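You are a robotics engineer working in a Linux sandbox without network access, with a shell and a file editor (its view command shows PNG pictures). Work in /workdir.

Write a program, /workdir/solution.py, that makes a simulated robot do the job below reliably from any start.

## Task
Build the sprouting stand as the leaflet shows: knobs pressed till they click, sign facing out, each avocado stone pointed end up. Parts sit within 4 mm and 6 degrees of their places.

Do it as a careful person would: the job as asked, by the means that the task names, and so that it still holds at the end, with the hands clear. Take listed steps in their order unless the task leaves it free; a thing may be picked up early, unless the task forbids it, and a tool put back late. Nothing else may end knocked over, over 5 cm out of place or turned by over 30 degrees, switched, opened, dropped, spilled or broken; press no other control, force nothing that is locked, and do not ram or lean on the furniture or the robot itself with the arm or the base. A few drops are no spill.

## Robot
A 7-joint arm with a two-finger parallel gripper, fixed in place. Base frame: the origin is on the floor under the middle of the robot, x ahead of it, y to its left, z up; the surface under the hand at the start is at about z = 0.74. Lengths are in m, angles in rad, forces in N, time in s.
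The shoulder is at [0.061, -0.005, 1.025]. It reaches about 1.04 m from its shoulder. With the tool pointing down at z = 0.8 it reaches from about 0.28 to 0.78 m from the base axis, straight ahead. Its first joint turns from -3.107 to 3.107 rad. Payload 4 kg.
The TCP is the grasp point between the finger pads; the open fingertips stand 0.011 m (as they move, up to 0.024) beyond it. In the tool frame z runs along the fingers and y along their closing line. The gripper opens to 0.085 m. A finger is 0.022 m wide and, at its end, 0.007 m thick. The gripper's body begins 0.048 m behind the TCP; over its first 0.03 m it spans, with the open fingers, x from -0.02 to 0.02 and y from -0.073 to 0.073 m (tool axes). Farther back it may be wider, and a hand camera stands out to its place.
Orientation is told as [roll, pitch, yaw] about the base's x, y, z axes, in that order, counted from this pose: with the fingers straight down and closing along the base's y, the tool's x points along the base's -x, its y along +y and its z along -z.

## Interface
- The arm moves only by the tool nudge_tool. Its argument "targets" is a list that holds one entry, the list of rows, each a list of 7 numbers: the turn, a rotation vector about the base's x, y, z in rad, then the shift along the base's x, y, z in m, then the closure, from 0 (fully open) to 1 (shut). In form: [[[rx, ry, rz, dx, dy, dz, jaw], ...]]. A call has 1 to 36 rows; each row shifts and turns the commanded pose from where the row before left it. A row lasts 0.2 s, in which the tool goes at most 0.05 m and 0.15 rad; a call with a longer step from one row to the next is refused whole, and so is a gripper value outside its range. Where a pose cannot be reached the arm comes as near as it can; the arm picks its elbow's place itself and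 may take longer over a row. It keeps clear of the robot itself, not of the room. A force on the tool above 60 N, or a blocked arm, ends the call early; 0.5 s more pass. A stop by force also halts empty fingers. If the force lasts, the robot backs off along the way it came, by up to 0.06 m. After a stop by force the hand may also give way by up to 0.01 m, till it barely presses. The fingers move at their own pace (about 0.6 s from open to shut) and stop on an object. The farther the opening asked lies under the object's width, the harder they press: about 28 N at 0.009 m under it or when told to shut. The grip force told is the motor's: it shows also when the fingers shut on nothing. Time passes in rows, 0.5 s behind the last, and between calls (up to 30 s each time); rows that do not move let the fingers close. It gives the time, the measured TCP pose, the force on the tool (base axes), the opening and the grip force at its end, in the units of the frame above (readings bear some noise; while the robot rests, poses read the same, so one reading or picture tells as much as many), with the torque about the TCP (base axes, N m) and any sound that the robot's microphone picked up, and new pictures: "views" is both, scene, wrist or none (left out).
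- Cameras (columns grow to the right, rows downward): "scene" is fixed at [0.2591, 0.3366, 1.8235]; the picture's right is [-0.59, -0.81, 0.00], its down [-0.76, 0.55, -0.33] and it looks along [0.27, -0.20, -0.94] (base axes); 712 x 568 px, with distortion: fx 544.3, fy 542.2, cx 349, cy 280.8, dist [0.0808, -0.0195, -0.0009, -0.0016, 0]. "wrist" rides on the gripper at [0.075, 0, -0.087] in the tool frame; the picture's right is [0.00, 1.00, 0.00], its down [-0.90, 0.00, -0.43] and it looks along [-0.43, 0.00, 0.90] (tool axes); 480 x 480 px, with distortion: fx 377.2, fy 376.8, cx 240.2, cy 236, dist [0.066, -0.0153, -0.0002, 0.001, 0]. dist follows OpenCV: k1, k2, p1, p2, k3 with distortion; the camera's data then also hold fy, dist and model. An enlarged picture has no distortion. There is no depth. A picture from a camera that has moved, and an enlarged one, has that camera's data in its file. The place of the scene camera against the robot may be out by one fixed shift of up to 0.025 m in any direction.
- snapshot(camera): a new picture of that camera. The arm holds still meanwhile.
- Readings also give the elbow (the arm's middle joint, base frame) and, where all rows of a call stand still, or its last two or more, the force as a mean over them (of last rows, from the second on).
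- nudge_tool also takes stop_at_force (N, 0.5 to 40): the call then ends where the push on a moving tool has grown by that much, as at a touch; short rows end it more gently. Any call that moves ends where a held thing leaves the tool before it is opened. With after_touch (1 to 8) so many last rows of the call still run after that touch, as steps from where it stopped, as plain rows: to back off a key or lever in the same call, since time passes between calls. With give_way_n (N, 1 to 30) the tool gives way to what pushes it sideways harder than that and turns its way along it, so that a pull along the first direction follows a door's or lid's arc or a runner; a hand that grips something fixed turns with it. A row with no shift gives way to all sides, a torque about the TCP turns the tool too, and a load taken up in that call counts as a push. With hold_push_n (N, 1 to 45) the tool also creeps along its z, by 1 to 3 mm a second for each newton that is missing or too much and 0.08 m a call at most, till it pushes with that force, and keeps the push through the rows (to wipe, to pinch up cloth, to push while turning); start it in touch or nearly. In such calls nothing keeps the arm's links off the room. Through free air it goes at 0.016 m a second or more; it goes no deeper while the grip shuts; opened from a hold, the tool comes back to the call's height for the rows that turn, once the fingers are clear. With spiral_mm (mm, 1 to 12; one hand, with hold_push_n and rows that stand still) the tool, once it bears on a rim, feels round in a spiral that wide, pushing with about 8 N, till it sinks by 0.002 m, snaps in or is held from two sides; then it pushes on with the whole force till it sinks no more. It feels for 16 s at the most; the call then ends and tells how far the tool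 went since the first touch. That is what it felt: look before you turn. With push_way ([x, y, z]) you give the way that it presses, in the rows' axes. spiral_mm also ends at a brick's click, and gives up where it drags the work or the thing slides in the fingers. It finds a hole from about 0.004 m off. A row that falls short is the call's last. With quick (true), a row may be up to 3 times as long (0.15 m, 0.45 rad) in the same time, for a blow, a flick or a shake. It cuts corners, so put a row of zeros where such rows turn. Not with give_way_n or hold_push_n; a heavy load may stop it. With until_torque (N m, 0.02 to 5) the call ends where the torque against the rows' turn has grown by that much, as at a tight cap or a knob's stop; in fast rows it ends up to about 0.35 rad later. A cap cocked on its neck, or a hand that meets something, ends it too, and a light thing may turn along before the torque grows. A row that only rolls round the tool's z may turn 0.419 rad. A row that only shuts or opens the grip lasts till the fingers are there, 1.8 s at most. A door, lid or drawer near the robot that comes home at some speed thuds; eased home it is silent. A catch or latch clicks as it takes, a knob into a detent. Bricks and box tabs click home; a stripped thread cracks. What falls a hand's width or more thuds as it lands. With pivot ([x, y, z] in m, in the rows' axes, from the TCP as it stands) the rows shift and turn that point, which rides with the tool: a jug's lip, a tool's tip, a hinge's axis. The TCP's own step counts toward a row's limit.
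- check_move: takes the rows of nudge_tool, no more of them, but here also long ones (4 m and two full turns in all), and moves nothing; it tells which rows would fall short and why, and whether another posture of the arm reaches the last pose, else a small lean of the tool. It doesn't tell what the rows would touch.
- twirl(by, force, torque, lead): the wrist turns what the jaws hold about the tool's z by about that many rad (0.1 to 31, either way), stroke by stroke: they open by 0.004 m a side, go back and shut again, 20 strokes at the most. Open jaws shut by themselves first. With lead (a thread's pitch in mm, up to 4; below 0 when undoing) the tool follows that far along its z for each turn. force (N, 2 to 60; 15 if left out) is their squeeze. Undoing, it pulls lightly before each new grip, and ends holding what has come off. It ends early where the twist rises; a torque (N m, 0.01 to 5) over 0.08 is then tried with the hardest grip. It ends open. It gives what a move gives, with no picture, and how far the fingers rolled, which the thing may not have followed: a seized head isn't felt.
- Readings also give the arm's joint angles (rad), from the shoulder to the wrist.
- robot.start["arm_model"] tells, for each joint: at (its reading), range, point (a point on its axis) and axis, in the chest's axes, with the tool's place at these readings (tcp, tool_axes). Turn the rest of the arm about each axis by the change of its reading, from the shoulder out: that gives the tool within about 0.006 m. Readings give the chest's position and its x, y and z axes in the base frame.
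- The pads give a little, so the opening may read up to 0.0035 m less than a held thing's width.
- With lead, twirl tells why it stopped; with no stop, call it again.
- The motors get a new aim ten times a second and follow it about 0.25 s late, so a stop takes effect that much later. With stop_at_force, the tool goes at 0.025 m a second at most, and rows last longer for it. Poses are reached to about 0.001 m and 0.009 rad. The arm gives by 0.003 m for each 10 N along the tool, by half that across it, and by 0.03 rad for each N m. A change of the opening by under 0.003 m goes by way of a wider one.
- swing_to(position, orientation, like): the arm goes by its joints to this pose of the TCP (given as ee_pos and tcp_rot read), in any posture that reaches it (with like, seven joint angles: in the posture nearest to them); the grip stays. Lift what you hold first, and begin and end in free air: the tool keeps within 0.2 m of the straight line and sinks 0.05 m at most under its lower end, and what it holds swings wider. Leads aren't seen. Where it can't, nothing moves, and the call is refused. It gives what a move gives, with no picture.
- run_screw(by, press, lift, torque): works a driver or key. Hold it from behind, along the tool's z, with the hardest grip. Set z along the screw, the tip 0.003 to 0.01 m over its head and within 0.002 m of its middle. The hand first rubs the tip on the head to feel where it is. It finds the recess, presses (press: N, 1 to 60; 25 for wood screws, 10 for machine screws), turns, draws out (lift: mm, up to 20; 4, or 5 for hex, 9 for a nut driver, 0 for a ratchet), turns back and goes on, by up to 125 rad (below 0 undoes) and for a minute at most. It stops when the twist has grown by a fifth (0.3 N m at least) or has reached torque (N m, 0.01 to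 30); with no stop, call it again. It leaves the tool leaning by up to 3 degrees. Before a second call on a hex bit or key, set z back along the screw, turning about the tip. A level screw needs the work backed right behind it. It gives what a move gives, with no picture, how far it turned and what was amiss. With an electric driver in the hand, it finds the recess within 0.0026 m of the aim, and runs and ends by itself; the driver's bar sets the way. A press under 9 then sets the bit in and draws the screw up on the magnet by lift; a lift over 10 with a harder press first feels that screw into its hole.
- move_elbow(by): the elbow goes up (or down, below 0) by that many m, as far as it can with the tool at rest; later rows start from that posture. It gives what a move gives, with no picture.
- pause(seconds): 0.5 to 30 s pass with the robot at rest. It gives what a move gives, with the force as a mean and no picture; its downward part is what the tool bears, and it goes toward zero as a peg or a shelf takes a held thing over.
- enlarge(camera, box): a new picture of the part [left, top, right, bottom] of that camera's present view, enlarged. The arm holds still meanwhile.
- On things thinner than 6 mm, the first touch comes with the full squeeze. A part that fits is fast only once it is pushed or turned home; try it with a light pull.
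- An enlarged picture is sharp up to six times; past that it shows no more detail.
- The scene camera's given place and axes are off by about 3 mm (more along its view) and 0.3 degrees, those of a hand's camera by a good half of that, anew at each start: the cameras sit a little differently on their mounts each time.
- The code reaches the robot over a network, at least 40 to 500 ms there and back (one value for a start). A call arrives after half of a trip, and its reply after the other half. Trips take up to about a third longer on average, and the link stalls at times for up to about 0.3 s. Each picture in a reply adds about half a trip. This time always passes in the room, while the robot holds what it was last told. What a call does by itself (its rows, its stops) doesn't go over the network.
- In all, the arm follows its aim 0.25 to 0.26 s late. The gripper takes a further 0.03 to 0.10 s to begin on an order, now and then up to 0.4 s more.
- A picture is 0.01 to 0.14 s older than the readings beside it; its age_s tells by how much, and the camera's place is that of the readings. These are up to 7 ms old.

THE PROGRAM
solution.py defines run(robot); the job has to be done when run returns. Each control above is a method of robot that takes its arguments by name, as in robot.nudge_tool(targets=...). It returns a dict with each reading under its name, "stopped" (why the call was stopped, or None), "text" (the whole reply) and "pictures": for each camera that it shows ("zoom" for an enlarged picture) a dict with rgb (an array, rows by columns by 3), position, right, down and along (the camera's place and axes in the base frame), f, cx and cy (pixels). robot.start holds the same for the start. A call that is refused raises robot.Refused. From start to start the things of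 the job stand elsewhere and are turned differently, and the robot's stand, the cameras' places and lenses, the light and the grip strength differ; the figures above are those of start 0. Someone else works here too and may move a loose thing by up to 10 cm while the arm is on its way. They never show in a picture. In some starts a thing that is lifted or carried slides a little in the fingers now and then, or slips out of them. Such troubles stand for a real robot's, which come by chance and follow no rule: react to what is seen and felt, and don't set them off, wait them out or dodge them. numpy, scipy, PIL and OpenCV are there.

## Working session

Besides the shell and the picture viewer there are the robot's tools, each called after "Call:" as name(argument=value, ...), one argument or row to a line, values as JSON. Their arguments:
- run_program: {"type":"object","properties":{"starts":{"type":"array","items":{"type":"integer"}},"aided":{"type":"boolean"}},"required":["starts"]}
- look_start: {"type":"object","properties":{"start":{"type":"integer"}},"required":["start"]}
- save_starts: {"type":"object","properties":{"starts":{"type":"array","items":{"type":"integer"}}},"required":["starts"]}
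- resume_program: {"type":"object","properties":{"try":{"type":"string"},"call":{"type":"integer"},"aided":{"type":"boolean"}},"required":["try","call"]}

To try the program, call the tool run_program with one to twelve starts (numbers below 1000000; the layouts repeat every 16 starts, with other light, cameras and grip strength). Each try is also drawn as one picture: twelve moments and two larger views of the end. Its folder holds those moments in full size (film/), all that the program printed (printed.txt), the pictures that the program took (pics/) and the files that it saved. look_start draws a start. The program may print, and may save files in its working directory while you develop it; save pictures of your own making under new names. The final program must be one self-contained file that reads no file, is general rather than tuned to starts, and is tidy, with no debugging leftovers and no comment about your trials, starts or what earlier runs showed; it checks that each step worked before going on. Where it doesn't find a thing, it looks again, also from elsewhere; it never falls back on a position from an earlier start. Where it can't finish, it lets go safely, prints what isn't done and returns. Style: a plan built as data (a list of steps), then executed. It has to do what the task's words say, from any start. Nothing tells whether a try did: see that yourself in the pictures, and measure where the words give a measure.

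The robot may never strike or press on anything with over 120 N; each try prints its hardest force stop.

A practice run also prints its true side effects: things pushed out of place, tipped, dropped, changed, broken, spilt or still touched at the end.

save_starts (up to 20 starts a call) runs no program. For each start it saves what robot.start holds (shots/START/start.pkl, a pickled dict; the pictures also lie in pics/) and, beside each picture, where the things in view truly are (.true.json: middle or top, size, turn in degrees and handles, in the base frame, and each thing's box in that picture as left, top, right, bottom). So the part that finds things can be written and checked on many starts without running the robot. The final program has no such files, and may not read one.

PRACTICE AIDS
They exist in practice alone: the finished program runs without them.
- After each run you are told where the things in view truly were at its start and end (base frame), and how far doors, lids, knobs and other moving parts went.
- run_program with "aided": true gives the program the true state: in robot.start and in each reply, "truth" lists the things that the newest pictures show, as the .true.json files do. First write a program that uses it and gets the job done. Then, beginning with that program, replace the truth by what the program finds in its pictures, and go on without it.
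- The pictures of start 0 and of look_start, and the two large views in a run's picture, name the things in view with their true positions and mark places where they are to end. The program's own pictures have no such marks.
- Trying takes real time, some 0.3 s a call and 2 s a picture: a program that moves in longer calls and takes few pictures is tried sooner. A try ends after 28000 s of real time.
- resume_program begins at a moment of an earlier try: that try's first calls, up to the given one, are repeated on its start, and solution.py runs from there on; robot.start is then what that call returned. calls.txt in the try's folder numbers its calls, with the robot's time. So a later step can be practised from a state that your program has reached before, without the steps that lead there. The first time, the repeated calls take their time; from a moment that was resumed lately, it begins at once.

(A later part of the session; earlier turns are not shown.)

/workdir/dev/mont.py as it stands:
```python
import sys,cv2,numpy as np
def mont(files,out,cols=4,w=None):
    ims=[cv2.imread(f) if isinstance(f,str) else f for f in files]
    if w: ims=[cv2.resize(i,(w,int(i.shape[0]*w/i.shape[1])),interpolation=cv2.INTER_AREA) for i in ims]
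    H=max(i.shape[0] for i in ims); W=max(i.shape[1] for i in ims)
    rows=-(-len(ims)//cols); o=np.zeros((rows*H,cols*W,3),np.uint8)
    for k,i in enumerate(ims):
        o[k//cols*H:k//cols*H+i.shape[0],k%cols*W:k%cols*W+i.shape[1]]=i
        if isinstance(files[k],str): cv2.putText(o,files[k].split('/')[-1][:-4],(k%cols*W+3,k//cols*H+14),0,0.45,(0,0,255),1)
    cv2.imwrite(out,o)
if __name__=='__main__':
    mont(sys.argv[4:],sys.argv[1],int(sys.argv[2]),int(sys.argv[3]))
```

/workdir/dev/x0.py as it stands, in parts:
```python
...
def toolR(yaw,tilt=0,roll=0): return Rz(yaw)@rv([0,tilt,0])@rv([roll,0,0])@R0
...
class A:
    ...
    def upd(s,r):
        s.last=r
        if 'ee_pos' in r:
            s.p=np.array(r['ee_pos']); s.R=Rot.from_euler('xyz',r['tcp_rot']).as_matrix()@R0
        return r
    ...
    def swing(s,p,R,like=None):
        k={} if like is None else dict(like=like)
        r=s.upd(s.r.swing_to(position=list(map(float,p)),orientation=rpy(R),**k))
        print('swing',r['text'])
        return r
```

Call:
run_program(
  starts=[14],
)

```text
start 14: the program ran to its end; ended at 160 s after 136 calls; force stops 0; side effects: none; picture: runs/004_start14/film.png
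truly, at the start (base frame, m): slotted oak base middle [0.55, 0.225, 0.755], turned -90.0 degrees; end board middle [0.554, 0.568, 0.79], turned -3.0 degrees; end board middle [0.604, 0.565, 0.79], turned -3.0 degrees; chalk sign middle [0.502, 0.571, 0.774], turned -93.0 degrees; holed deck middle [0.682, 0.226, 0.758], turned -92.0 degrees; clear beaker middle [0.775, -0.091, 0.786], turned -104.0 degrees; sprouting collar middle [0.397, 0.219, 0.75], turned -79.0 degrees; avocado stone middle [0.423, 0.407, 0.763], turned -17.0 degrees; clear beaker middle [0.409, 0.069, 0.786], turned 137.0 degrees; sprouting collar middle [0.729, 0.025, 0.75], turned -57.0 degrees; avocado stone middle [0.57, 0.426, 0.767], turned -101.0 degrees; clear beaker middle [0.394, -0.03, 0.786], turned -113.0 degrees; sprouting collar middle [0.584, -0.036, 0.75], turned 15.0 degrees; avocado stone middle [0.682, 0.517, 0.763], turned 133.0 degrees; wooden knob middle [0.405, 0.336, 0.75], turned -126.0 degrees; wooden knob middle [0.691, -0.135, 0.75], turned -93.0 degrees
truly, at the end (base frame, m): slotted oak base middle [0.55, 0.225, 0.755], turned -90.0 degrees; end board middle [0.554, 0.568, 0.79], turned -3.0 degrees; end board middle [0.604, 0.565, 0.79], turned -3.0 degrees; chalk sign middle [0.502, 0.571, 0.774], turned -93.0 degrees; holed deck middle [0.682, 0.226, 0.758], turned -92.0 degrees; clear beaker middle [0.775, -0.091, 0.786], turned -104.0 degrees; sprouting collar middle [0.397, 0.219, 0.75], turned -79.0 degrees; avocado stone middle [0.423, 0.407, 0.763], turned -17.0 degrees; clear beaker middle [0.409, 0.069, 0.786], turned 137.0 degrees; sprouting collar middle [0.729, 0.025, 0.75], turned -57.0 degrees; avocado stone middle [0.57, 0.426, 0.767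], turned -101.0 degrees; clear beaker middle [0.394, -0.03, 0.786], turned -113.0 degrees; sprouting collar middle [0.584, -0.036, 0.75], turned 15.0 degrees; avocado stone middle [0.682, 0.517, 0.763], turned 133.0 degrees; wooden knob middle [0.405, 0.336, 0.75], turned -126.0 degrees; wooden knob middle [0.691, -0.135, 0.75], turned -93.0 degrees
None F [0.6, -0.5, -0.1] w 0.0853 q [ 1.72  1.36  1.94  1.88  1.83 -1.55 -2.9 ] 131.1
    [0.3987, 0.3359, 0.8924] [0.005, 0.304, -3.136] 132.2
    [0.3987, 0.3359, 0.8923] [0.005, 0.304, -3.136] 133.3
go [0.3987 0.3359 1.    ] err [-1.1  1.   2.1] [0. 0. 0.] None F [-0.3, 0.7, 0.9] w 0.0853 q [ 1.71  1.18  2.08  1.7   2.01 -1.68 -2.96] 134.7
go [0.4812 0.219  1.    ] err [-1.1  1.5 -2. ] [-0.002  0.008 -0.001] None F [-0.8, -0.2, 0.2] w 0.0853 q [ 0.87  0.96  1.29  1.07  2.3  -2.05 -2.99] 136.6
go [0.4812 0.219  0.8649] err [-2.1  2.3 -1.7] [-0.002  0.    -0.001] None F [0.8, 0.4, -0.1] w 0.0853 q [ 0.92  1.11  1.23  1.29  2.21 -1.79 -2.89] 137.8
    [0.479, 0.2213, 0.8636] [0.002, -0.396, 3.14] 138.9
    [0.479, 0.2213, 0.8635] [0.002, -0.396, 3.14] 140.0
go [0.479  0.2213 1.    ] err [ 1.6 -2.2  0.6] [-0.002 -0.002 -0.001] None F [0.2, 0.4, -0.1] w 0.0853 q [ 0.87  0.94  1.28  1.08  2.31 -2.04 -3.  ] 141.8
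go [0.3874 0.219  1.    ] err [ 0.8 -2.2 -0.3] [ 0.007 -0.002  0.004] None F [-0.3, -0.2, -0.7] w 0.0853 q [ 1.82  0.84  1.97  1.99  2.28 -1.28 -2.8 ] 143.4
go [0.3874 0.219  0.8921] err [-0.3  0.   0.5] [-0.007  0.006 -0.002] None F [0.6, -0.6, 0.3] w 0.0853 q [ 1.73  0.95  1.73  2.17  2.04 -1.08 -2.67] 144.6
    [0.3869, 0.219, 0.8929] [0.005, 0.295, -3.141] 145.7
    [0.3869, 0.219, 0.8929] [0.005, 0.295, -3.141] 146.8
go [0.3869 0.219  1.    ] err [ 0.   1.6 -0.4] [-0.001  0.    -0.002] None F [0.1, 0.2, -0.6] w 0.0853 q [ 1.82  0.84  1.96  1.97  2.3  -1.28 -2.83] 148.2
go [0.4932 0.069  1.    ] err [-2.1  2.   0.2] [0.004 0.003 0.004] None F [0.4, -0.1, 0.2] w 0.0853 q [ 0.67  0.89  1.26  1.2   2.48 -1.95 -2.68] 149.9
go [0.4932 0.069  0.9009] err [-1.8 -1.1  1.6] [-0.003  0.    -0.   ] None F [0.0, 0.9, 0.3] w 0.0853 q [ 0.69  1.    1.22  1.37  2.41 -1.74 -2.62] 151.2
    [0.4912, 0.0675, 0.9025] [0.003, -0.397, 3.14] 152.3
    [0.4912, 0.0675, 0.9024] [0.004, -0.398, 3.14] 153.4
go [0.4912 0.0675 1.    ] err [ 2.   0.3 -1. ] [ 0.001 -0.004 -0.   ] None F [-0.6, -0.1, 0.3] w 0.0853 q [ 0.67  0.89  1.27  1.2   2.48 -1.94 -2.68] 155.0
go [0.3994 0.069  1.    ] err [ 0.1 -1.7 -1.3] [ 0.003 -0.002  0.002] None F [0.4, -1.3, 0.2] w 0.0853 q [ 1.64  0.6   2.05  2.14  2.4  -1.1  -2.44] 156.6
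go [0.3994 0.069  0.9281] err [ 1.6  1.6 -2.1] [-0.002  0.003  0.001] None F [-0.3, 0.4, 0.4] w 0.0853 q [ 1.5   0.6   1.78  2.29  2.23 -0.88 -2.33] 157.6
    [0.401, 0.0706, 0.9262] [0.0, 0.299, -3.14] 158.7
    [0.401, 0.0706, 0.9262] [0.001, 0.299, -3.14] 159.9
```

```bash
cd /workdir; head -c 5000 runs/004_start14/printed.txt | cut -c1-170 | sed -n 12,50p; python3 - <<'E'
import pickle,numpy as np,sys,cv2
sys.path.insert(0,'dev')
from mont import mont
from scipy.spatial.transform import Rotation as Rot
np.set_printoptions(precision=4,suppress=True,linewidth=150)
R0=np.diag([-1.,1,-1])
L=pickle.load(open('/workdir/runs/004_start14/log.pkl','rb'))
for t,p,r,q,c in L[:12]:
    R=Rot.from_euler('xyz',r).as_matrix()@R0
    print(t,R.T@(c['position']-p),R.T@c['right'],R.T@c['along'],c['f'],c['cx'],c['cy'],c['age_s'])
ims=[l[4]['rgb'][:,:,::-1] for l in L if l[0] not in('base','hand','deck')]
mont(ims[:7],'pics/a.png',4,0)
mont(ims[7:],'pics/b.png',4,0)
cv2.imwrite('pics/c.png',[l[4]['rgb'][:,:,::-1] for l in L if l[0]=='hand'][0])
E
```

```text
go [0.5211 0.225  1.    ] err [0.6 0.2 0.8] [-0.005 -0.     0.001] None F [0.2, 0.7, 0.1] w 0.0853 q [ 0.91  0.3   0.41  1.77  0.16  0.72 -0.64] 9.7
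go [0.5211 0.225  0.9894] err [ 0.3 -1.  -0.7] [-0.005 -0.002  0.001] None F [-0.3, 0.0, 0.4] w 0.0853 q [ 0.91  0.31  0.41  1.8   0.16  0.68 -0.65] 10.6
    [0.5213, 0.2242, 0.9889] [0.003, 0.442, -3.138] 11.7
    [0.5213, 0.2242, 0.9889] [0.003, 0.442, -3.138] 12.8
go [0.6173 0.225  1.    ] err [-1.2  0.9 -0.3] [ 0.002 -0.    -0.004] None F [-0.3, 0.3, -0.3] w 0.0853 q [ 0.49  0.75  0.26  0.9  -0.18  1.5  -0.29] 14.5
go [0.6173 0.225  0.9808] err [0.4 0.  1.6] [ 0.003 -0.    -0.004] None F [-0.2, 0.9, 0.8] w 0.0853 q [ 0.49  0.76  0.26  0.94 -0.18  1.46 -0.28] 15.3
    [0.6174, 0.2247, 0.9819] [-0.002, 0.0, 3.138] 16.4
    [0.6174, 0.2247, 0.9819] [-0.002, 0.0, 3.138] 17.5
go [0.5587 0.2475 1.    ] err [ 1.4  0.3 -0.6] [-0.002 -0.006  0.005] None F [0.6, 0.3, 0.1] w 0.0853 q [ 0.32  0.53 -0.09  1.32 -0.1   1.15  0.84] 20.1
go [0.5587 0.2475 0.9899] err [ 0.1  0.1 -0. ] [-0.     0.007 -0.006] None F [0.4, 0.1, 0.0] w 0.0853 q [ 0.32  0.54 -0.09  1.33 -0.11  1.14  0.84] 21.0
    [0.5587, 0.2475, 0.9897] [-0.007, 0.197, -1.949] 22.1
    [0.5587, 0.2475, 0.9897] [-0.007, 0.197, -1.949] 23.2
go [0.5322 0.2413 1.    ] err [ 0.1 -0.7 -0.6] [0.003 0.    0.002] None F [0.2, -0.6, -0.5] w 0.0853 q [ 0.18  0.66 -0.36  1.14  0.03  1.45  1.92] 25.8
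go [0.5322 0.2413 0.9899] err [-1.  -0.4 -0.9] [0.003 0.    0.002] None F [0.4, -0.6, 0.6] w 0.0853 q [ 0.18  0.66 -0.36  1.17  0.03  1.42  1.92] 26.6
    [0.531, 0.2412, 0.9886] [0.004, 0.202, -0.739] 27.8
    [0.5311, 0.2412, 0.9886] [0.004, 0.202, -0.739] 28.9
go [0.4695 0.2001 1.    ] err [-0.8 -0.4  1.8] [0.002 0.005 0.004] None F [0.1, -0.2, 0.1] w 0.0853 q [ 0.95  0.04  0.41  2.24  0.66  0.22 -0.84] 34.0
go [0.4695 0.2001 0.9746] err [-1.3 -0.7 -2.6] [ 0.006 -0.    -0.006] None F [0.5, 0.4, 0.1] w 0.0853 q [ 1.19  0.12  0.69  2.31  0.97  0.08 -1.19] 34.9
    [0.4683, 0.1996, 0.9725] [-0.009, 0.704, -2.852] 36.1
    [0.4682, 0.1996, 0.9724] [-0.007, 0.702, -2.852] 37.2
go [0.4682 0.1996 1.    ] err [0.  2.3 0.1] [ 0.002 -0.001  0.001] None F [0.2, -0.7, -0.1] w 0.0853 q [ 1.06  0.05  0.51  2.25  0.72  0.21 -0.92] 38.3
go [0.5587 0.2025 1.    ] err [ 1.5 -0.5  2.2] [-0.004  0.003  0.004] None F [0.6, -0.5, 0.0] w 0.0853 q [ 0.75  0.62  0.48  1.2  -0.07  1.38 -1.53] 41.3
go [0.5587 0.2025 0.9899] err [-0.7 -0.5  0.3] [0.01  0.002 0.003] None F [0.0, -0.4, -0.5] w 0.0853 q [ 0.75  0.62  0.47  1.24 -0.08  1.33 -1.53] 42.1
    [0.558, 0.2023, 0.99] [-0.002, 0.19, 1.946] 43.2
    [0.558, 0.2023, 0.99] [-0.002, 0.19, 1.946] 44.4
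go [0.54   0.2031 1.    ] err [ 1.2 -0.8 -1.7] [-0.002  0.003 -0.007] None F [-0.5, 0.6, 0.4] w 0.0853 q [ 0.77  0.71  0.64  1.09 -0.24  1.58 -2.22] 46.4
go [0.54   0.2031 0.9899] err [-0.3  0.9 -0.5] [-0.001  0.004  0.003] None F [0.4, -0.5, 0.5] w 0.0853 q [ 0.78  0.71  0.63  1.12 -0.24  1.55 -2.22] 47.2
    [0.5399, 0.204, 0.9899] [0.002, 0.202, 1.145] 48.3
    [0.5399, 0.204, 0.9898] [0.002, 0.202, 1.145] 49.4
go [0.5219 0.225  1.1094] err [-2.3 -1.3  2. ] [ 0.    -0.005  0.004] None F [0.5, -0.6, 0.5] w 0.0853 q [ 0.82  0.2   0.28  1.52  0.2   1.05 -0.62] 53.2
go [0.5219 0.225  1.1094] err [ 0.4 -0.1 -0.2] [0.002 0.007 0.001] None F [0.9, 0.0, 0.1] w 0.0853 q [ 0.81  0.21  0.28  1.51  0.18  1.06 -0.61] 54.0
    [0.5221, 0.2249, 1.1095] [-0.002, 0.435, -3.141] 55.2
    [0.5221, 0.2249, 1.1094] [-0.002, 0.433, -3.141] 56.3
go [0.5207 0.345  1.    ] err [-1.6  0.5 -1.9] [-0.002 -0.002 -0.009] None F [0.1, -0.3, -0.7] w 0.0853 q [ 1.01  0.47  0.3   1.52  0.22  0.86 -0.89] 57.9
go [0.5207 0.345  0.9094] err [ 4.7 -1.7  0. ] [-0.    -0.004 -0.   ] None F [0.1, -0.6, 0.9] w 0.0853 q [ 1.    0.58  0.3   1.66  0.24  0.62 -0.94] 58.9
    [0.525, 0.3433, 0.909] [0.0, 0.442, -3.14] 60.0
    [0.5249, 0.3434, 0.909] [0.0, 0.442, -3.14] 61.2
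go [0.5249 0.3434 1.    ] err [0.2 1.8 1.1] [0.002 0.002 0.001] None F [0.4, 0.6, -0.3] w 0.0853 q [ 0.98  0.47  0.28  1.5   0.22  0.87 -0.86] 62.6
go [0.55   0.3778 1.    ] err [-2.  -0.4 -0.2] [-0.004 -0.     0.003] None F [0.9, 0.4, -0.6] w 0.0853 q [ 0.58  0.82 -0.22  0.78  0.16  1.56  0.84] 65.7
base [ 0.075  -0.0009 -0.0876] [-0.0022  1.      0.0003] [-0.4319 -0.0012  0.9019] 377.2 240.2 236.0 0.077
base [ 0.0749 -0.0008 -0.0874] [-0.0017  1.      0.0018] [-0.4307 -0.0024  0.9025] 377.2 240.2 236.0 0.081
base [ 0.0758 -0.0006 -0.0873] [-0.0015  0.9999  0.001 ] [-0.4285 -0.0015  0.9036] 377.2 240.2 236.0 0.092
base [ 0.0757  0.0004 -0.0873] [-0.0007  0.9999  0.0003] [-0.4282 -0.0005  0.9038] 377.2 240.2 236.0 0.082
base [ 0.0753 -0.0007 -0.0875] [-0.0021  0.9999  0.0017] [-0.4299 -0.0025  0.9029] 377.2 240.2 236.0 0.096
base [ 0.074  -0.0001 -0.0876] [-0.0015  1.     -0.0013] [-0.4315  0.0006  0.9021] 377.2 240.2 236.0 0.076
base [ 0.0742  0.0007 -0.0874] [-0.0009  1.0001 -0.002 ] [-0.4314  0.0014  0.9022] 377.2 240.2 236.0 0.103
base [ 0.0748 -0.0011 -0.0873] [-0.0021  1.      0.0011] [-0.4302 -0.0019  0.9027] 377.2 240.2 236.0 0.107
slot [ 0.0749 -0.0008 -0.0872] [-0.0023  1.      0.0018] [-0.4319 -0.0026  0.9019] 908.6 240.5 230.4 0.098
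slot [ 0.076  -0.0002 -0.0875] [-0.0016  1.      0.0001] [-0.4285 -0.0008  0.9036] 908.6 240.5 230.4 0.094
sslot [ 0.0749 -0.0009 -0.0875] [-0.0015  1.      0.0011] [-0.4306 -0.0016  0.9026] 908.6 240.5 230.4 0.09
deck [ 0.0748 -0.001  -0.0873] [-0.0011  1.     -0.0002] [-0.43   -0.0003  0.9028] 377.2 240.2 236.0 0.09
```

View /workdir/pics/a.png

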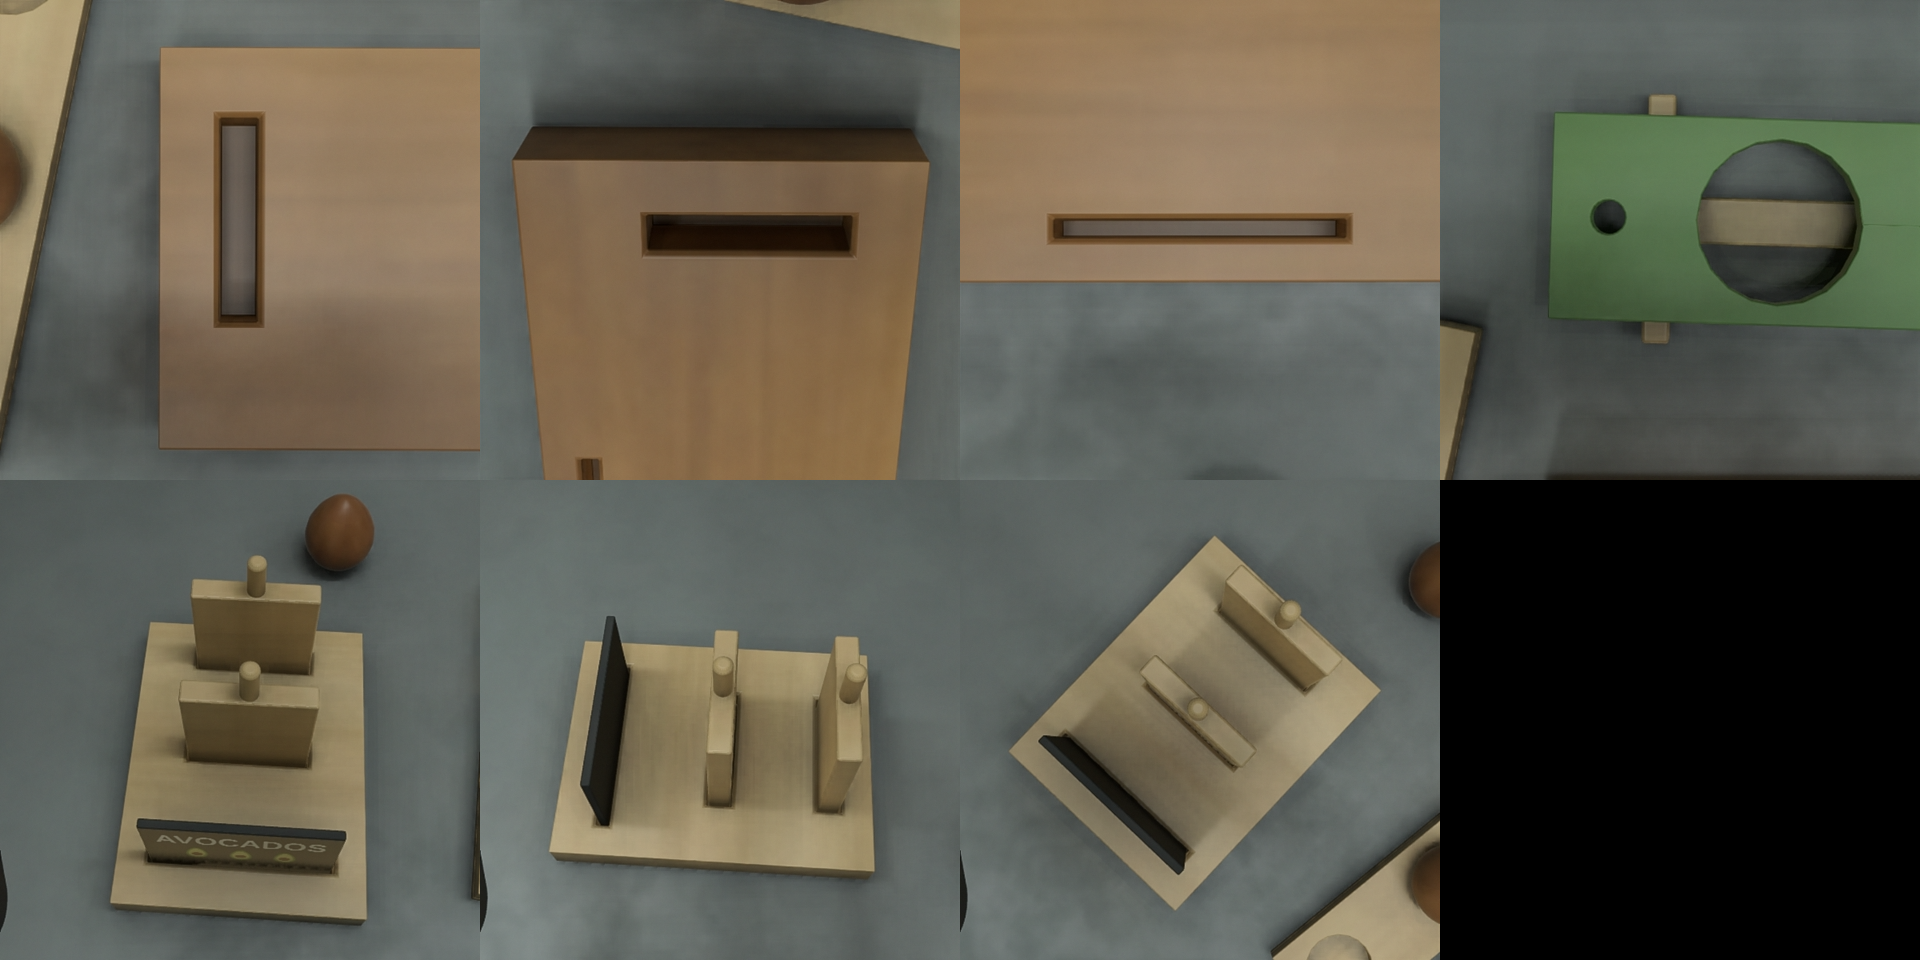

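View /workdir/pics/b.png

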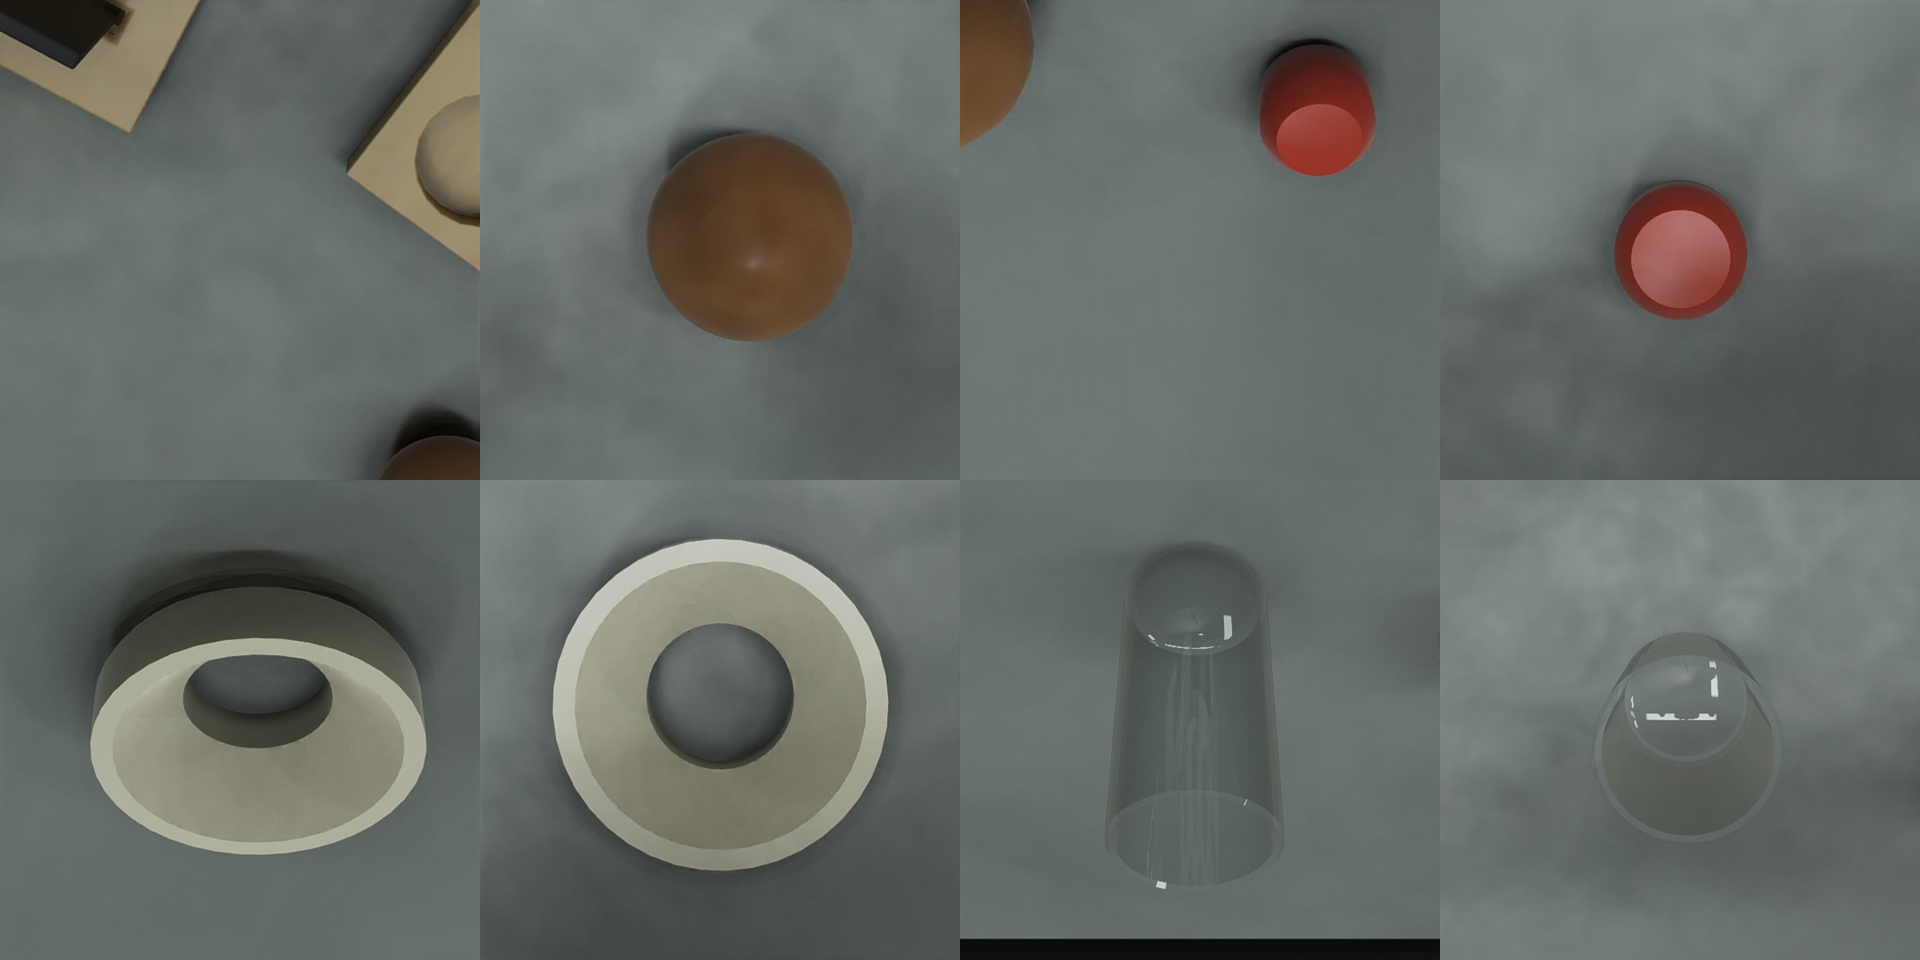

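```bash
cd /workdir; cat > dev/cal0.py <<'E'
import pickle,numpy as np,cv2
from scipy.spatial.transform import Rotation as Rot
from scipy.optimize import least_squares
from scipy.ndimage import map_coordinates,gaussian_filter1d
np.set_printoptions(precision=3,suppress=True,linewidth=150)
R0=np.diag([-1.,1,-1])
def rv(v): return Rot.from_rotvec(v).as_matrix()
L=pickle.load(open('/workdir/runs/004_start14/log.pkl','rb'))
def ortho(M):
    u,_,vt=np.linalg.svd(M); return u@vt
def proj(c,C,p,P,fs=1):
    X=(P-p)@C; x=X[:,0]/X[:,2]; y=X[:,1]/X[:,2]
    if 'dist' in c:
        k1,k2,p1,p2,k3=c['dist']; r=x*x+y*y; k=1+k1*r+k2*r*r
        x,y=x*k+2*p1*x*y+p2*(r+2*x*x),y*k+p1*(r+2*y*y)+2*p2*x*y
    return np.c_[fs*c['f']*x+c['cx'],fs*c.get('fy',c['f'])*y+c['cy']]
def rect(cx,cy,a,b,z,n):
    P=[];T=[]
    for s in(-1,1):
        for t in np.linspace(-.85,.85,max(2,int(a*n))): P.append([cx+t*a,cy+s*b,z]);T.append([1,0,0])
        for t in np.linspace(-.85,.85,max(2,int(b*n))): P.append([cx+s*a,cy+t*b,z]);T.append([0,1,0])
    return np.array(P),np.array(T,float)
def model(g):
    parts=[rect(0,0,.142,.056,.03,250),rect(g[0],g[1],g[2],g[3],.03,400),rect(-g[0],g[1],g[2],g[3],.03,400),rect(0,g[4],g[5],g[6],.03,400)]
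    return np.vstack([p[0] for p in parts]),np.vstack([p[1] for p in parts])
G0=np.array([.12,.008,.007,.03,-.042,.042,.004])
N=len(model(G0)[0])
def model2(g):
    e=np.eye(7)*1e-6
    P,T=model(G0)
    return P+sum((g[i]-G0[i])*J[i] for i in range(7)),T
J=[(model(G0+np.eye(7)[i]*1e-7)[0]-model(G0)[0])/1e-7 for i in range(7)]
V=[l for l in L if l[0] in('base','slot','sslot','deck')]
CAM=np.array([[0,1,0],[-.9023,0,-.4313],[-.4313,0,.9023]]).T
def campose(l,x,mode):
    c=l[4]
    if mode=='ee':
        R=Rot.from_euler('xyz',l[2]).as_matrix()@R0
        C=R@ortho(CAM); p=np.array(l[1])+R@[.075,0,-.0874]
    else:
        C=ortho(np.array([c['right'],c['down'],c['along']]).T); p=c['position']
    return C@rv(x[3:6]),p+C@x[:3]
def world(x):
    P,T=model2(G0+x[10:17]); R=rv([x[17],x[18],x[9]]); return P@R.T+x[6:9],T@R.T
def meas(x,mode,w):
    P,T=world(x); out=[]
    for l in V:
        C,p=campose(l,x,mode); c=l[4]
        u=proj(c,C,p,P,1+x[19]); t=proj(c,C,p,P+T*1e-4,1+x[19])-u; t/=np.linalg.norm(t,axis=1)[:,None]; n=np.c_[-t[:,1],t[:,0]]
        ww=w*c['f']/377
        s=np.arange(-ww-1,ww+1.01,.25); S=u[:,None]+s[None,:,None]*n[:,None]
        im=c['rgb'].astype(float)
        pr=np.stack([map_coordinates(im[...,k],[S[...,1],S[...,0]],order=3,mode='nearest') for k in range(3)],-1)
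        g=np.linalg.norm(gaussian_filter1d(pr,2,axis=1,order=1),axis=2)[:,4:-4]; s=s[4:-4]
        k=g.argmax(1); ok=(k>0)&(k<len(s)-1)&(u>3).all(1)&(u<476).all(1)&(g.max(1)>1)&(pr.sum(2).max(1)>200)
        k=np.clip(k,1,len(s)-2); i=np.arange(len(k)); a,b,cc=g[i,k-1],g[i,k],g[i,k+1]
        d=s[k]+.25*.5*(a-cc)/(a-2*b+cc-1e-9)
        if 'dist' not in c or 1: ok&=(i<98)|('dist' not in c)
        out.append((ok,u+d[:,None]*n,n))
    return out
def res(x,M,mode,split=False):
    P,T=world(x); r=[]
    for l,(ok,u,n) in zip(V,M):
        C,p=campose(l,x,mode); r.append((((proj(l[4],C,p,P,1+x[19])-u)*n).sum(1))[ok]*377/l[4]['f'])
    return r if split else np.concatenate(r+[x[17:19]*PR,[x[19]*PF]])
if __name__=='__main__':
  for mode,PR,PF in(('given',1e5,1e5),('given',1,1),('ee',1e5,1e5),('ee',1,1)):
    x=np.zeros(20); x[6:10]=[.55,.225,.74,-np.pi/2]
    for w in(5,3,1.5,1,1):
        M=meas(x,mode,w); x=least_squares(res,x,args=(M,mode),loss='soft_l1',f_scale=.2,x_scale=1e-3).x
    print(mode,'cam t',x[:3]*1e3,'r',np.degrees(x[3:6]),'base',x[6:9]*1e3,np.degrees(x[[9,17,18]]),'f',x[19]*100,'\n g',(G0+x[10:17])*1e3)
    print(np.array([np.median(abs(r)) for r in res(x,M,mode,True)]))
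E
python3 dev/cal0.py
```

```text
given cam t [-1.791  0.677 -3.112] r [ 0.18   0.2   -0.343] base [549.666 226.452 739.977] [-89.857   0.      0.   ] f 1.091118094349969e-06 
 g [119.036   8.004   6.373  30.119 -41.348  42.573   2.024]
[0.272 0.099 0.409 0.247 0.085 0.329 0.238 0.1   0.287 0.121 0.036 0.547]
given cam t [-1.609  0.773 -4.479] r [ 0.197  0.17  -0.305] base [549.707 226.375 739.917] [-89.886   0.257   0.082] f 0.43251856893669904 
 g [119.388   7.964   6.493  30.097 -41.347  42.643   2.027]
[0.265 0.098 0.415 0.298 0.069 0.235 0.229 0.109 0.16  0.144 0.044 0.503]
ee cam t [-0.796  0.337 -2.952] r [ 0.249  0.054 -0.233] base [550.264 224.79  739.82 ] [-89.922   0.      0.   ] f 1.7069472811243126e-07 
 g [119.665   8.05    6.882  30.127 -41.377  42.559   2.023]
[0.311 0.122 0.419 0.335 0.066 0.276 0.296 0.17  0.339 0.287 0.035 0.676]
ee cam t [-0.693  0.569 -3.543] r [ 0.284  0.038 -0.231] base [550.325 224.749 739.694] [-89.913   0.275  -0.009] f 0.19798604412569076 
 g [119.779   8.072   6.882  30.108 -41.413  42.619   2.026]
[0.298 0.093 0.391 0.365 0.077 0.242 0.286 0.127 0.291 0.217 0.032 0.61 ]
```

```bash
cd /workdir; cat > dev/e3.py <<'E'
def run(robot):
    np.set_printoptions(precision=2,suppress=True,linewidth=150)
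    a=A(robot)
    a.swing([0.5,0.22,0.95],toolR(np.pi),like=[0.46,0.5,0,1.4,0,1.2,0])
    pc=np.array([0.5,0.22,0.95]); Rc=toolR(np.pi)
    def st(d,w=(0,0,0),n=1,hold=0,**k):
        nonlocal pc,Rc
        rows=[[*(np.array(w)/n),*(np.array(d)/n),0.]]*n+[[0.]*7]*hold
        r=a.upd(robot.nudge_tool(targets=[[list(map(float,x)) for x in rows]],**k))
        pc=pc+d; Rc=rv(w)@Rc
        print(np.array(d)*1e3,w,n,hold,'meas-cmd',(a.p-pc)*1e3,Rot.from_matrix(a.R@Rc.T).as_rotvec()*1e3,r['clock'],r['wrist_force'])
    st([0,0,0]);st([0,0,0])
    for i in range(3): st([0.05,0,0],n=2); st([0,0,0])
    for i in range(3): st([-0.05,0,0],n=2,hold=3)
    for i in range(4): st([0.0005,0,0],hold=1)
    for i in range(4): st([-0.0005,0,0],hold=1)
    for i in range(3): st([0,0.001,0],hold=1)
    for i in range(3): st([0,0,0],(0.003,0,0),hold=1)
    for i in range(3): st([0,0,-0.03],n=3,hold=1)
    for i in range(2): st([0,0,0.03],n=10,hold=1)
    st([0,0,-0.03],n=3,stop_at_force=5)
    st([0,0,0.1],n=3)
    for i in range(3): st([0,0,0],(0,0,0.5),n=4,hold=1)
    print(a.last['joint angles'],a.last['elbow'])
    r=robot.move_elbow(by=0.05); print(r['text'])
    a.upd(r)
    r=robot.swing_to(position=[0.6,0.,0.95],orientation=[0,0.4,3.14],like=[0,0.5,0,1.4,0,1.2,0]); print(r['text'])
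    r=robot.swing_to(position=[0.6,0.,0.95],orientation=[0,0.4,3.14],like=[0,0.5,0,1.4,0,1.2,0]); print(r['text'])
    for j in(0.3,0.5,0.7,0.9,1.0):
        r=robot.nudge_tool(targets=[[[0,0,0,0,0,0,j]]],views='wrist'); print(j,r['grip_width'],r['grasp_force'],r['clock'])
E
cat dev/x0.py dev/e3.py > solution.py
```

```text
(no output)
```

Call:
run_program(
  starts=[14],
)

```text
start 14: the program ran to its end; ended at 62 s after 44 calls; force stops 0; side effects: none; picture: runs/005_start14/film.png
truly, at the start (base frame, m): slotted oak base middle [0.55, 0.225, 0.755], turned -90.0 degrees; end board middle [0.554, 0.568, 0.79], turned -3.0 degrees; end board middle [0.604, 0.565, 0.79], turned -3.0 degrees; chalk sign middle [0.502, 0.571, 0.774], turned -93.0 degrees; holed deck middle [0.682, 0.226, 0.758], turned -92.0 degrees; clear beaker middle [0.775, -0.091, 0.786], turned -104.0 degrees; sprouting collar middle [0.397, 0.219, 0.75], turned -79.0 degrees; avocado stone middle [0.423, 0.407, 0.763], turned -17.0 degrees; clear beaker middle [0.409, 0.069, 0.786], turned 137.0 degrees; sprouting collar middle [0.729, 0.025, 0.75], turned -57.0 degrees; avocado stone middle [0.57, 0.426, 0.767], turned -101.0 degrees; clear beaker middle [0.394, -0.03, 0.786], turned -113.0 degrees; sprouting collar middle [0.584, -0.036, 0.75], turned 15.0 degrees; avocado stone middle [0.682, 0.517, 0.763], turned 133.0 degrees; wooden knob middle [0.405, 0.336, 0.75], turned -126.0 degrees; wooden knob middle [0.691, -0.135, 0.75], turned -93.0 degrees
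truly, at the end (base frame, m): slotted oak base middle [0.55, 0.225, 0.755], turned -90.0 degrees; end board middle [0.554, 0.568, 0.79], turned -3.0 degrees; end board middle [0.604, 0.565, 0.79], turned -3.0 degrees; chalk sign middle [0.502, 0.571, 0.774], turned -93.0 degrees; holed deck middle [0.682, 0.226, 0.758], turned -92.0 degrees; clear beaker middle [0.775, -0.091, 0.786], turned -104.0 degrees; sprouting collar middle [0.397, 0.219, 0.75], turned -79.0 degrees; avocado stone middle [0.423, 0.407, 0.763], turned -17.0 degrees; clear beaker middle [0.409, 0.069, 0.786], turned 137.0 degrees; sprouting collar middle [0.729, 0.025, 0.75], turned -57.0 degrees; avocado stone middle [0.57, 0.426, 0.767], turned -101.0 degrees; clear beaker middle [0.394, -0.03, 0.786], turned -113.0 degrees; sprouting collar middle [0.584, -0.036, 0.75], turned 15.0 degrees; avocado stone middle [0.682, 0.517, 0.763], turned 133.0 degrees; wooden knob middle [0.405, 0.336, 0.75], turned -126.0 degrees; wooden knob middle [0.691, -0.135, 0.75], turned -93.0 degrees
 1 meas-cmd [-0.5 -0.2 -1. ] [-3.    0.01 -3.59] 33.4 [0.2, -0.7, -0.1]
[0. 0. 0.] (0.003, 0, 0) 1 1 meas-cmd [-0.5 -0.1 -0.9] [-6.    0.01 -3.59] 34.4 [0.1, -0.1, -0.2]
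[  0.   0. -30.] (0, 0, 0) 3 1 meas-cmd [0.8 0.7 0.7] [-6.    0.01 -3.59] 35.8 [-0.8, -0.7, 0.7]
[  0.   0. -30.] (0, 0, 0) 3 1 meas-cmd [-0.3 -0.6  1.3] [-6.    0.01 -3.59] 37.2 [-0.4, -0.6, -0.1]
[  0.   0. -30.] (0, 0, 0) 3 1 meas-cmd [-0.9  0.4  0.2] [-6.    0.01 -3.59] 38.6 [-0.5, 0.4, 0.3]
[ 0.  0. 30.] (0, 0, 0) 10 1 meas-cmd [-0.5  0.8  0.3] [-6.    0.01 -3.59] 41.5 [0.5, 0.8, 0.2]
[ 0.  0. 30.] (0, 0, 0) 10 1 meas-cmd [-0.3 -0.4 -0.7] [-6.    0.01 -3.59] 44.3 [0.2, 0.1, -0.4]
[  0.   0. -30.] (0, 0, 0) 3 0 meas-cmd [ 0.5 -0.7 -0.2] [-7.    2.01 -3.59] 46.1 [0.2, 0.3, -0.4]
[  0.   0. 100.] (0, 0, 0) 3 0 meas-cmd [ 1.  -0.4  1. ] [-6.   -1.99 -3.6 ] 47.3 [0.3, 0.4, -0.7]
[0. 0. 0.] (0, 0, 0.5) 4 1 meas-cmd [0.5 0.3 0.4] [ 1.84 -1.28 -1.41] 48.9 [-0.1, -0.4, 0.3]
[0. 0. 0.] (0, 0, 0.5) 4 1 meas-cmd [ 0.2 -0.2  0.2] [ 0.84 -0.54 -0.41] 50.5 [1.4, 0.0, -0.5]
[0. 0. 0.] (0, 0, 0.5) 4 1 meas-cmd [ 0.4  0.  -0.5] [ 1.71 -4.13  0.59] 52.1 [-0.5, -0.3, -0.6]
[0.468, 0.485, 0.007, 1.403, -0.009, 1.258, 1.042] [0.239, 0.0853, 1.3977]
clock: 53.1
ee_pos: [0.5004, 0.2232, 0.9895]
tcp_rot: [-0.005, 0.002, -1.642]
wrist_force: [0.9, 0.9, 0.1]
ft_torque: [0.0, 0.04, -0.04]
grip_width: 0.0853
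grasp_force: 0.1
joint angles: [0.468, 0.485, 0.009, 1.403, -0.009, 1.258, 1.042]
elbow: [0.239, 0.0853, 1.3977]
out of reach, approached as far as the arm can: row 1
chest position: [-0.0001, 0.0002, 1.0248]
chest axes: [[1.0, 0.0, 0.0], [0.0, 1.0, 0.0], [0.0, 0.0, 1.0]]
clock: 55.8
ee_pos: [0.5997, 0.0004, 0.9499]
tcp_rot: [-0.002, 0.4, 3.138]
wrist_force: [-0.2, 0.1, -0.2]
ft_torque: [-0.04, -0.03, -0.02]
grip_width: 0.0853
grasp_force: 0.1
joint angles: [0.375, 0.417, 0.522, 1.798, -0.408, 0.609, 0.358]
elbow: [0.2235, 0.0578, 1.4094]
chest position: [-0.0001, 0.0002, 1.0248]
chest axes: [[1.0, -0.0001, 0.0], [0.0001, 1.0, 0.0], [0.0, 0.0, 1.0]]
clock: 56.8
ee_pos: [0.5996, 0.0003, 0.9497]
tcp_rot: [0.0, 0.4, 3.138]
wrist_force: [0.6, -0.6, -0.2]
ft_torque: [0.04, 0.0, 0.04]
grip_width: 0.0853
grasp_force: 0.1
joint angles: [0.375, 0.417, 0.522, 1.798, -0.407, 0.609, 0.358]
elbow: [0.2235, 0.0578, 1.4094]
chest position: [-0.0001, 0.0002, 1.0248]
chest axes: [[1.0, 0.0, 0.0], [0.0, 1.0, 0.0], [0.0, 0.0, 1.0]]
0.3 0.0601 0.0 57.8
0.5 0.0421 0.1 58.8
0.7 0.025 0.1 59.9
0.9 0.0086 0.0 61.0
1.0 0.0 28.0 62.1
```

```bash
cd /workdir; cat runs/005*/printed.txt | grep -v '^chest\|^ft_\|^gr'
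```

```text
swing clock: 8.2
ee_pos: [0.5001, 0.2199, 0.9496]
tcp_rot: [-0.003, -0.001, -3.138]
wrist_force: [-0.1, -0.3, -0.1]
joint angles: [0.675, 0.524, 0.344, 1.499, -0.19, 1.152, -0.293]
elbow: [0.2316, 0.1264, 1.3882]
[0. 0. 0.] (0, 0, 0) 1 0 meas-cmd [ 0.   0.  -0.2] [3.99 2.01 5.59] 9.0 [-0.5, 0.0, 0.8]
[0. 0. 0.] (0, 0, 0) 1 0 meas-cmd [ 0.   0.  -0.2] [3.99 2.01 5.59] 9.8 [-0.1, -0.2, -0.2]
[50.  0.  0.] (0, 0, 0) 2 0 meas-cmd [ 0.9 -0.4  0.4] [ 2.01  3.   -3.6 ] 10.8 [-0.4, -0.3, -0.2]
[0. 0. 0.] (0, 0, 0) 1 0 meas-cmd [ 0.9 -0.6  0.7] [ 4.   -0.01 -3.59] 11.6 [0.1, -0.4, 0.6]
[50.  0.  0.] (0, 0, 0) 2 0 meas-cmd [-0.  -1.6  1.3] [ 3.   3.  -1.6] 12.7 [0.5, -0.6, -0.7]
[0. 0. 0.] (0, 0, 0) 1 0 meas-cmd [-0.3 -1.9  1.5] [ 3.   -0.01 -3.59] 13.5 [-0.6, 0.1, -0.4]
[50.  0.  0.] (0, 0, 0) 2 0 meas-cmd [-2.1 -1.8 -1.6] [ 3.    1.99 -3.6 ] 14.5 [-0.5, 0.0, -0.3]
[0. 0. 0.] (0, 0, 0) 1 0 meas-cmd [-2.4 -1.8 -1.4] [ 3.   -0.01 -3.59] 15.3 [0.7, 0.2, -0.6]
[-50.   0.   0.] (0, 0, 0) 2 3 meas-cmd [-1.8  0.   0.7] [ 3.   -0.01 -3.59] 16.9 [-0.2, -1.1, 0.2]
[-50.   0.   0.] (0, 0, 0) 2 3 meas-cmd [-2.7 -0.1  0.1] [ 3.   -0.01 -3.59] 18.5 [-0.2, -0.6, -0.3]
[-50.   0.   0.] (0, 0, 0) 2 3 meas-cmd [-0.8  1.1  1.1] [ 3.   -0.01 -3.59] 20.1 [0.3, 0.2, 0.4]
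[0.5 0.  0. ] (0, 0, 0) 1 1 meas-cmd [0.2 0.9 0.8] [ 3.   -0.01 -3.59] 21.2 [0.2, 0.0, -0.6]
[0.5 0.  0. ] (0, 0, 0) 1 1 meas-cmd [-0.4  0.9  1. ] [ 3.   -0.01 -3.59] 22.2 [-0.6, 0.0, 0.6]
[0.5 0.  0. ] (0, 0, 0) 1 1 meas-cmd [-0.3  0.   1.2] [ 3.   -0.01 -3.59] 23.2 [0.2, 1.1, -0.3]
[0.5 0.  0. ] (0, 0, 0) 1 1 meas-cmd [ 0.   0.8 -0.1] [ 3.   -0.01 -3.59] 24.2 [-0.5, 0.5, -1.1]
[-0.5  0.   0. ] (0, 0, 0) 1 1 meas-cmd [0.5 0.8 0.2] [ 3.   -0.01 -3.59] 25.2 [0.3, 1.0, 0.0]
[-0.5  0.   0. ] (0, 0, 0) 1 1 meas-cmd [-0.7  0.9  0. ] [ 3.   -0.01 -3.59] 26.2 [-0.2, 0.3, -0.4]
[-0.5  0.   0. ] (0, 0, 0) 1 1 meas-cmd [-1.   0.1  0.1] [ 3.   -0.01 -3.59] 27.3 [0.0, 1.0, 0.7]
[-0.5  0.   0. ] (0, 0, 0) 1 1 meas-cmd [-0.5  0.1  0. ] [ 3.   -0.01 -3.59] 28.3 [0.1, -0.2, -0.1]
[0. 1. 0.] (0, 0, 0) 1 1 meas-cmd [ 0.6 -0.1 -0.1] [ 3.   -0.01 -3.59] 29.3 [0.0, -0.5, 0.7]
[0. 1. 0.] (0, 0, 0) 1 1 meas-cmd [-0.3 -0.4 -0.1] [ 3.   -0.01 -3.59] 30.3 [-0.3, -0.3, 0.1]
[0. 1. 0.] (0, 0, 0) 1 1 meas-cmd [-0.3  0.   0.1] [ 3.   -0.01 -3.59] 31.4 [0.3, -0.4, 0.0]
[0. 0. 0.] (0.003, 0, 0) 1 1 meas-cmd [-0.3 -0.1  0.1] [ 0.   -0.   -3.59] 32.4 [0.4, 0.2, -0.5]
[0. 0. 0.] (0.003, 0, 0) 1 1 meas-cmd [-0.5 -0.2 -1. ] [-3.    0.01 -3.59] 33.4 [0.2, -0.7, -0.1]
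[0. 0. 0.] (0.003, 0, 0) 1 1 meas-cmd [-0.5 -0.1 -0.9] [-6.    0.01 -3.59] 34.4 [0.1, -0.1, -0.2]
[  0.   0. -30.] (0, 0, 0) 3 1 meas-cmd [0.8 0.7 0.7] [-6.    0.01 -3.59] 35.8 [-0.8, -0.7, 0.7]
[  0.   0. -30.] (0, 0, 0) 3 1 meas-cmd [-0.3 -0.6  1.3] [-6.    0.01 -3.59] 37.2 [-0.4, -0.6, -0.1]
[  0.   0. -30.] (0, 0, 0) 3 1 meas-cmd [-0.9  0.4  0.2] [-6.    0.01 -3.59] 38.6 [-0.5, 0.4, 0.3]
[ 0.  0. 30.] (0, 0, 0) 10 1 meas-cmd [-0.5  0.8  0.3] [-6.    0.01 -3.59] 41.5 [0.5, 0.8, 0.2]
[ 0.  0. 30.] (0, 0, 0) 10 1 meas-cmd [-0.3 -0.4 -0.7] [-6.    0.01 -3.59] 44.3 [0.2, 0.1, -0.4]
[  0.   0. -30.] (0, 0, 0) 3 0 meas-cmd [ 0.5 -0.7 -0.2] [-7.    2.01 -3.59] 46.1 [0.2, 0.3, -0.4]
[  0.   0. 100.] (0, 0, 0) 3 0 meas-cmd [ 1.  -0.4  1. ] [-6.   -1.99 -3.6 ] 47.3 [0.3, 0.4, -0.7]
[0. 0. 0.] (0, 0, 0.5) 4 1 meas-cmd [0.5 0.3 0.4] [ 1.84 -1.28 -1.41] 48.9 [-0.1, -0.4, 0.3]
[0. 0. 0.] (0, 0, 0.5) 4 1 meas-cmd [ 0.2 -0.2  0.2] [ 0.84 -0.54 -0.41] 50.5 [1.4, 0.0, -0.5]
[0. 0. 0.] (0, 0, 0.5) 4 1 meas-cmd [ 0.4  0.  -0.5] [ 1.71 -4.13  0.59] 52.1 [-0.5, -0.3, -0.6]
[0.468, 0.485, 0.007, 1.403, -0.009, 1.258, 1.042] [0.239, 0.0853, 1.3977]
clock: 53.1
ee_pos: [0.5004, 0.2232, 0.9895]
tcp_rot: [-0.005, 0.002, -1.642]
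wrist_force: [0.9, 0.9, 0.1]
joint angles: [0.468, 0.485, 0.009, 1.403, -0.009, 1.258, 1.042]
elbow: [0.239, 0.0853, 1.3977]
out of reach, approached as far as the arm can: row 1
clock: 55.8
ee_pos: [0.5997, 0.0004, 0.9499]
tcp_rot: [-0.002, 0.4, 3.138]
wrist_force: [-0.2, 0.1, -0.2]
joint angles: [0.375, 0.417, 0.522, 1.798, -0.408, 0.609, 0.358]
elbow: [0.2235, 0.0578, 1.4094]
clock: 56.8
ee_pos: [0.5996, 0.0003, 0.9497]
tcp_rot: [0.0, 0.4, 3.138]
wrist_force: [0.6, -0.6, -0.2]
joint angles: [0.375, 0.417, 0.522, 1.798, -0.407, 0.609, 0.358]
elbow: [0.2235, 0.0578, 1.4094]
0.3 0.0601 0.0 57.8
0.5 0.0421 0.1 58.8
0.7 0.025 0.1 59.9
0.9 0.0086 0.0 61.0
1.0 0.0 28.0 62.1
```

```bash
cd /workdir; cat > dev/e3.py <<'E'
def run(robot):
    np.set_printoptions(precision=2,suppress=True,linewidth=150)
    a=A(robot); rng=np.random.default_rng(0); log=[]
    p0=np.array([0.5,0.22,0.95])
    a.swing(p0,toolR(np.pi),like=[0.46,0.5,0,1.4,0,1.2,0])
    pc=p0.copy(); Rc=toolR(np.pi)
    def st(tag,d,w=(0,0,0),n=1,hold=0,**k):
        nonlocal pc,Rc
        rows=[[*(np.array(w)/n),*(np.array(d)/n),0.]]*n+[[0.]*7]*hold
        r=a.upd(robot.nudge_tool(targets=[[list(map(float,x)) for x in rows]],**k))
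        pc=pc+d; Rc=rv(w)@Rc
        log.append((tag,np.array(d)*1e3,np.array(w)*1e3,(a.p-pc)*1e3,Rot.from_matrix(a.R@Rc.T).as_rotvec()*1e3))
    def u():
        v=rng.normal(size=3); return v/np.linalg.norm(v)
    for m in(0.3,0.6,1,2,5,15,45):
        for i in range(7):
            d=u()*m/1e3; st(f'm{m}',d,hold=1); st(f'm{m}',-d,hold=1)
    for i in range(7):
        d=u()*0.045; st('slow',d,n=8,hold=1); st('slow',-d,n=8,hold=1)
    for i in range(7):
        d=np.array([0,0,-.01]); st('sf',d,n=2,stop_at_force=5); st('sf',-d,n=2,stop_at_force=5)
    for i in range(7):
        d=np.array([0,0,-.01]); st('gw',d,n=2,give_way_n=5); st('gw',-d,n=2,give_way_n=5)
    for i in range(10):
        d=u()*0.004; rows=[[0,0,0,*d,0],[0,0,0,*-d,0],[0]*7]
        r=a.upd(robot.nudge_tool(targets=[[list(map(float,x)) for x in rows]]))
        log.append(('wig',d*0,d*0,(a.p-pc)*1e3,Rot.from_matrix(a.R@Rc.T).as_rotvec()*1e3))
    for m in(5,10,20,50,140):
        for i in range(5):
            w=u()*m/1e3; st(f'r{m}',np.zeros(3),w,hold=1); st(f'r{m}',np.zeros(3),-w,hold=1)
    pickle.dump(log,open('log.pkl','wb'))
E
cat dev/x0.py dev/e3.py > solution.py
```

```text
(no output)
```

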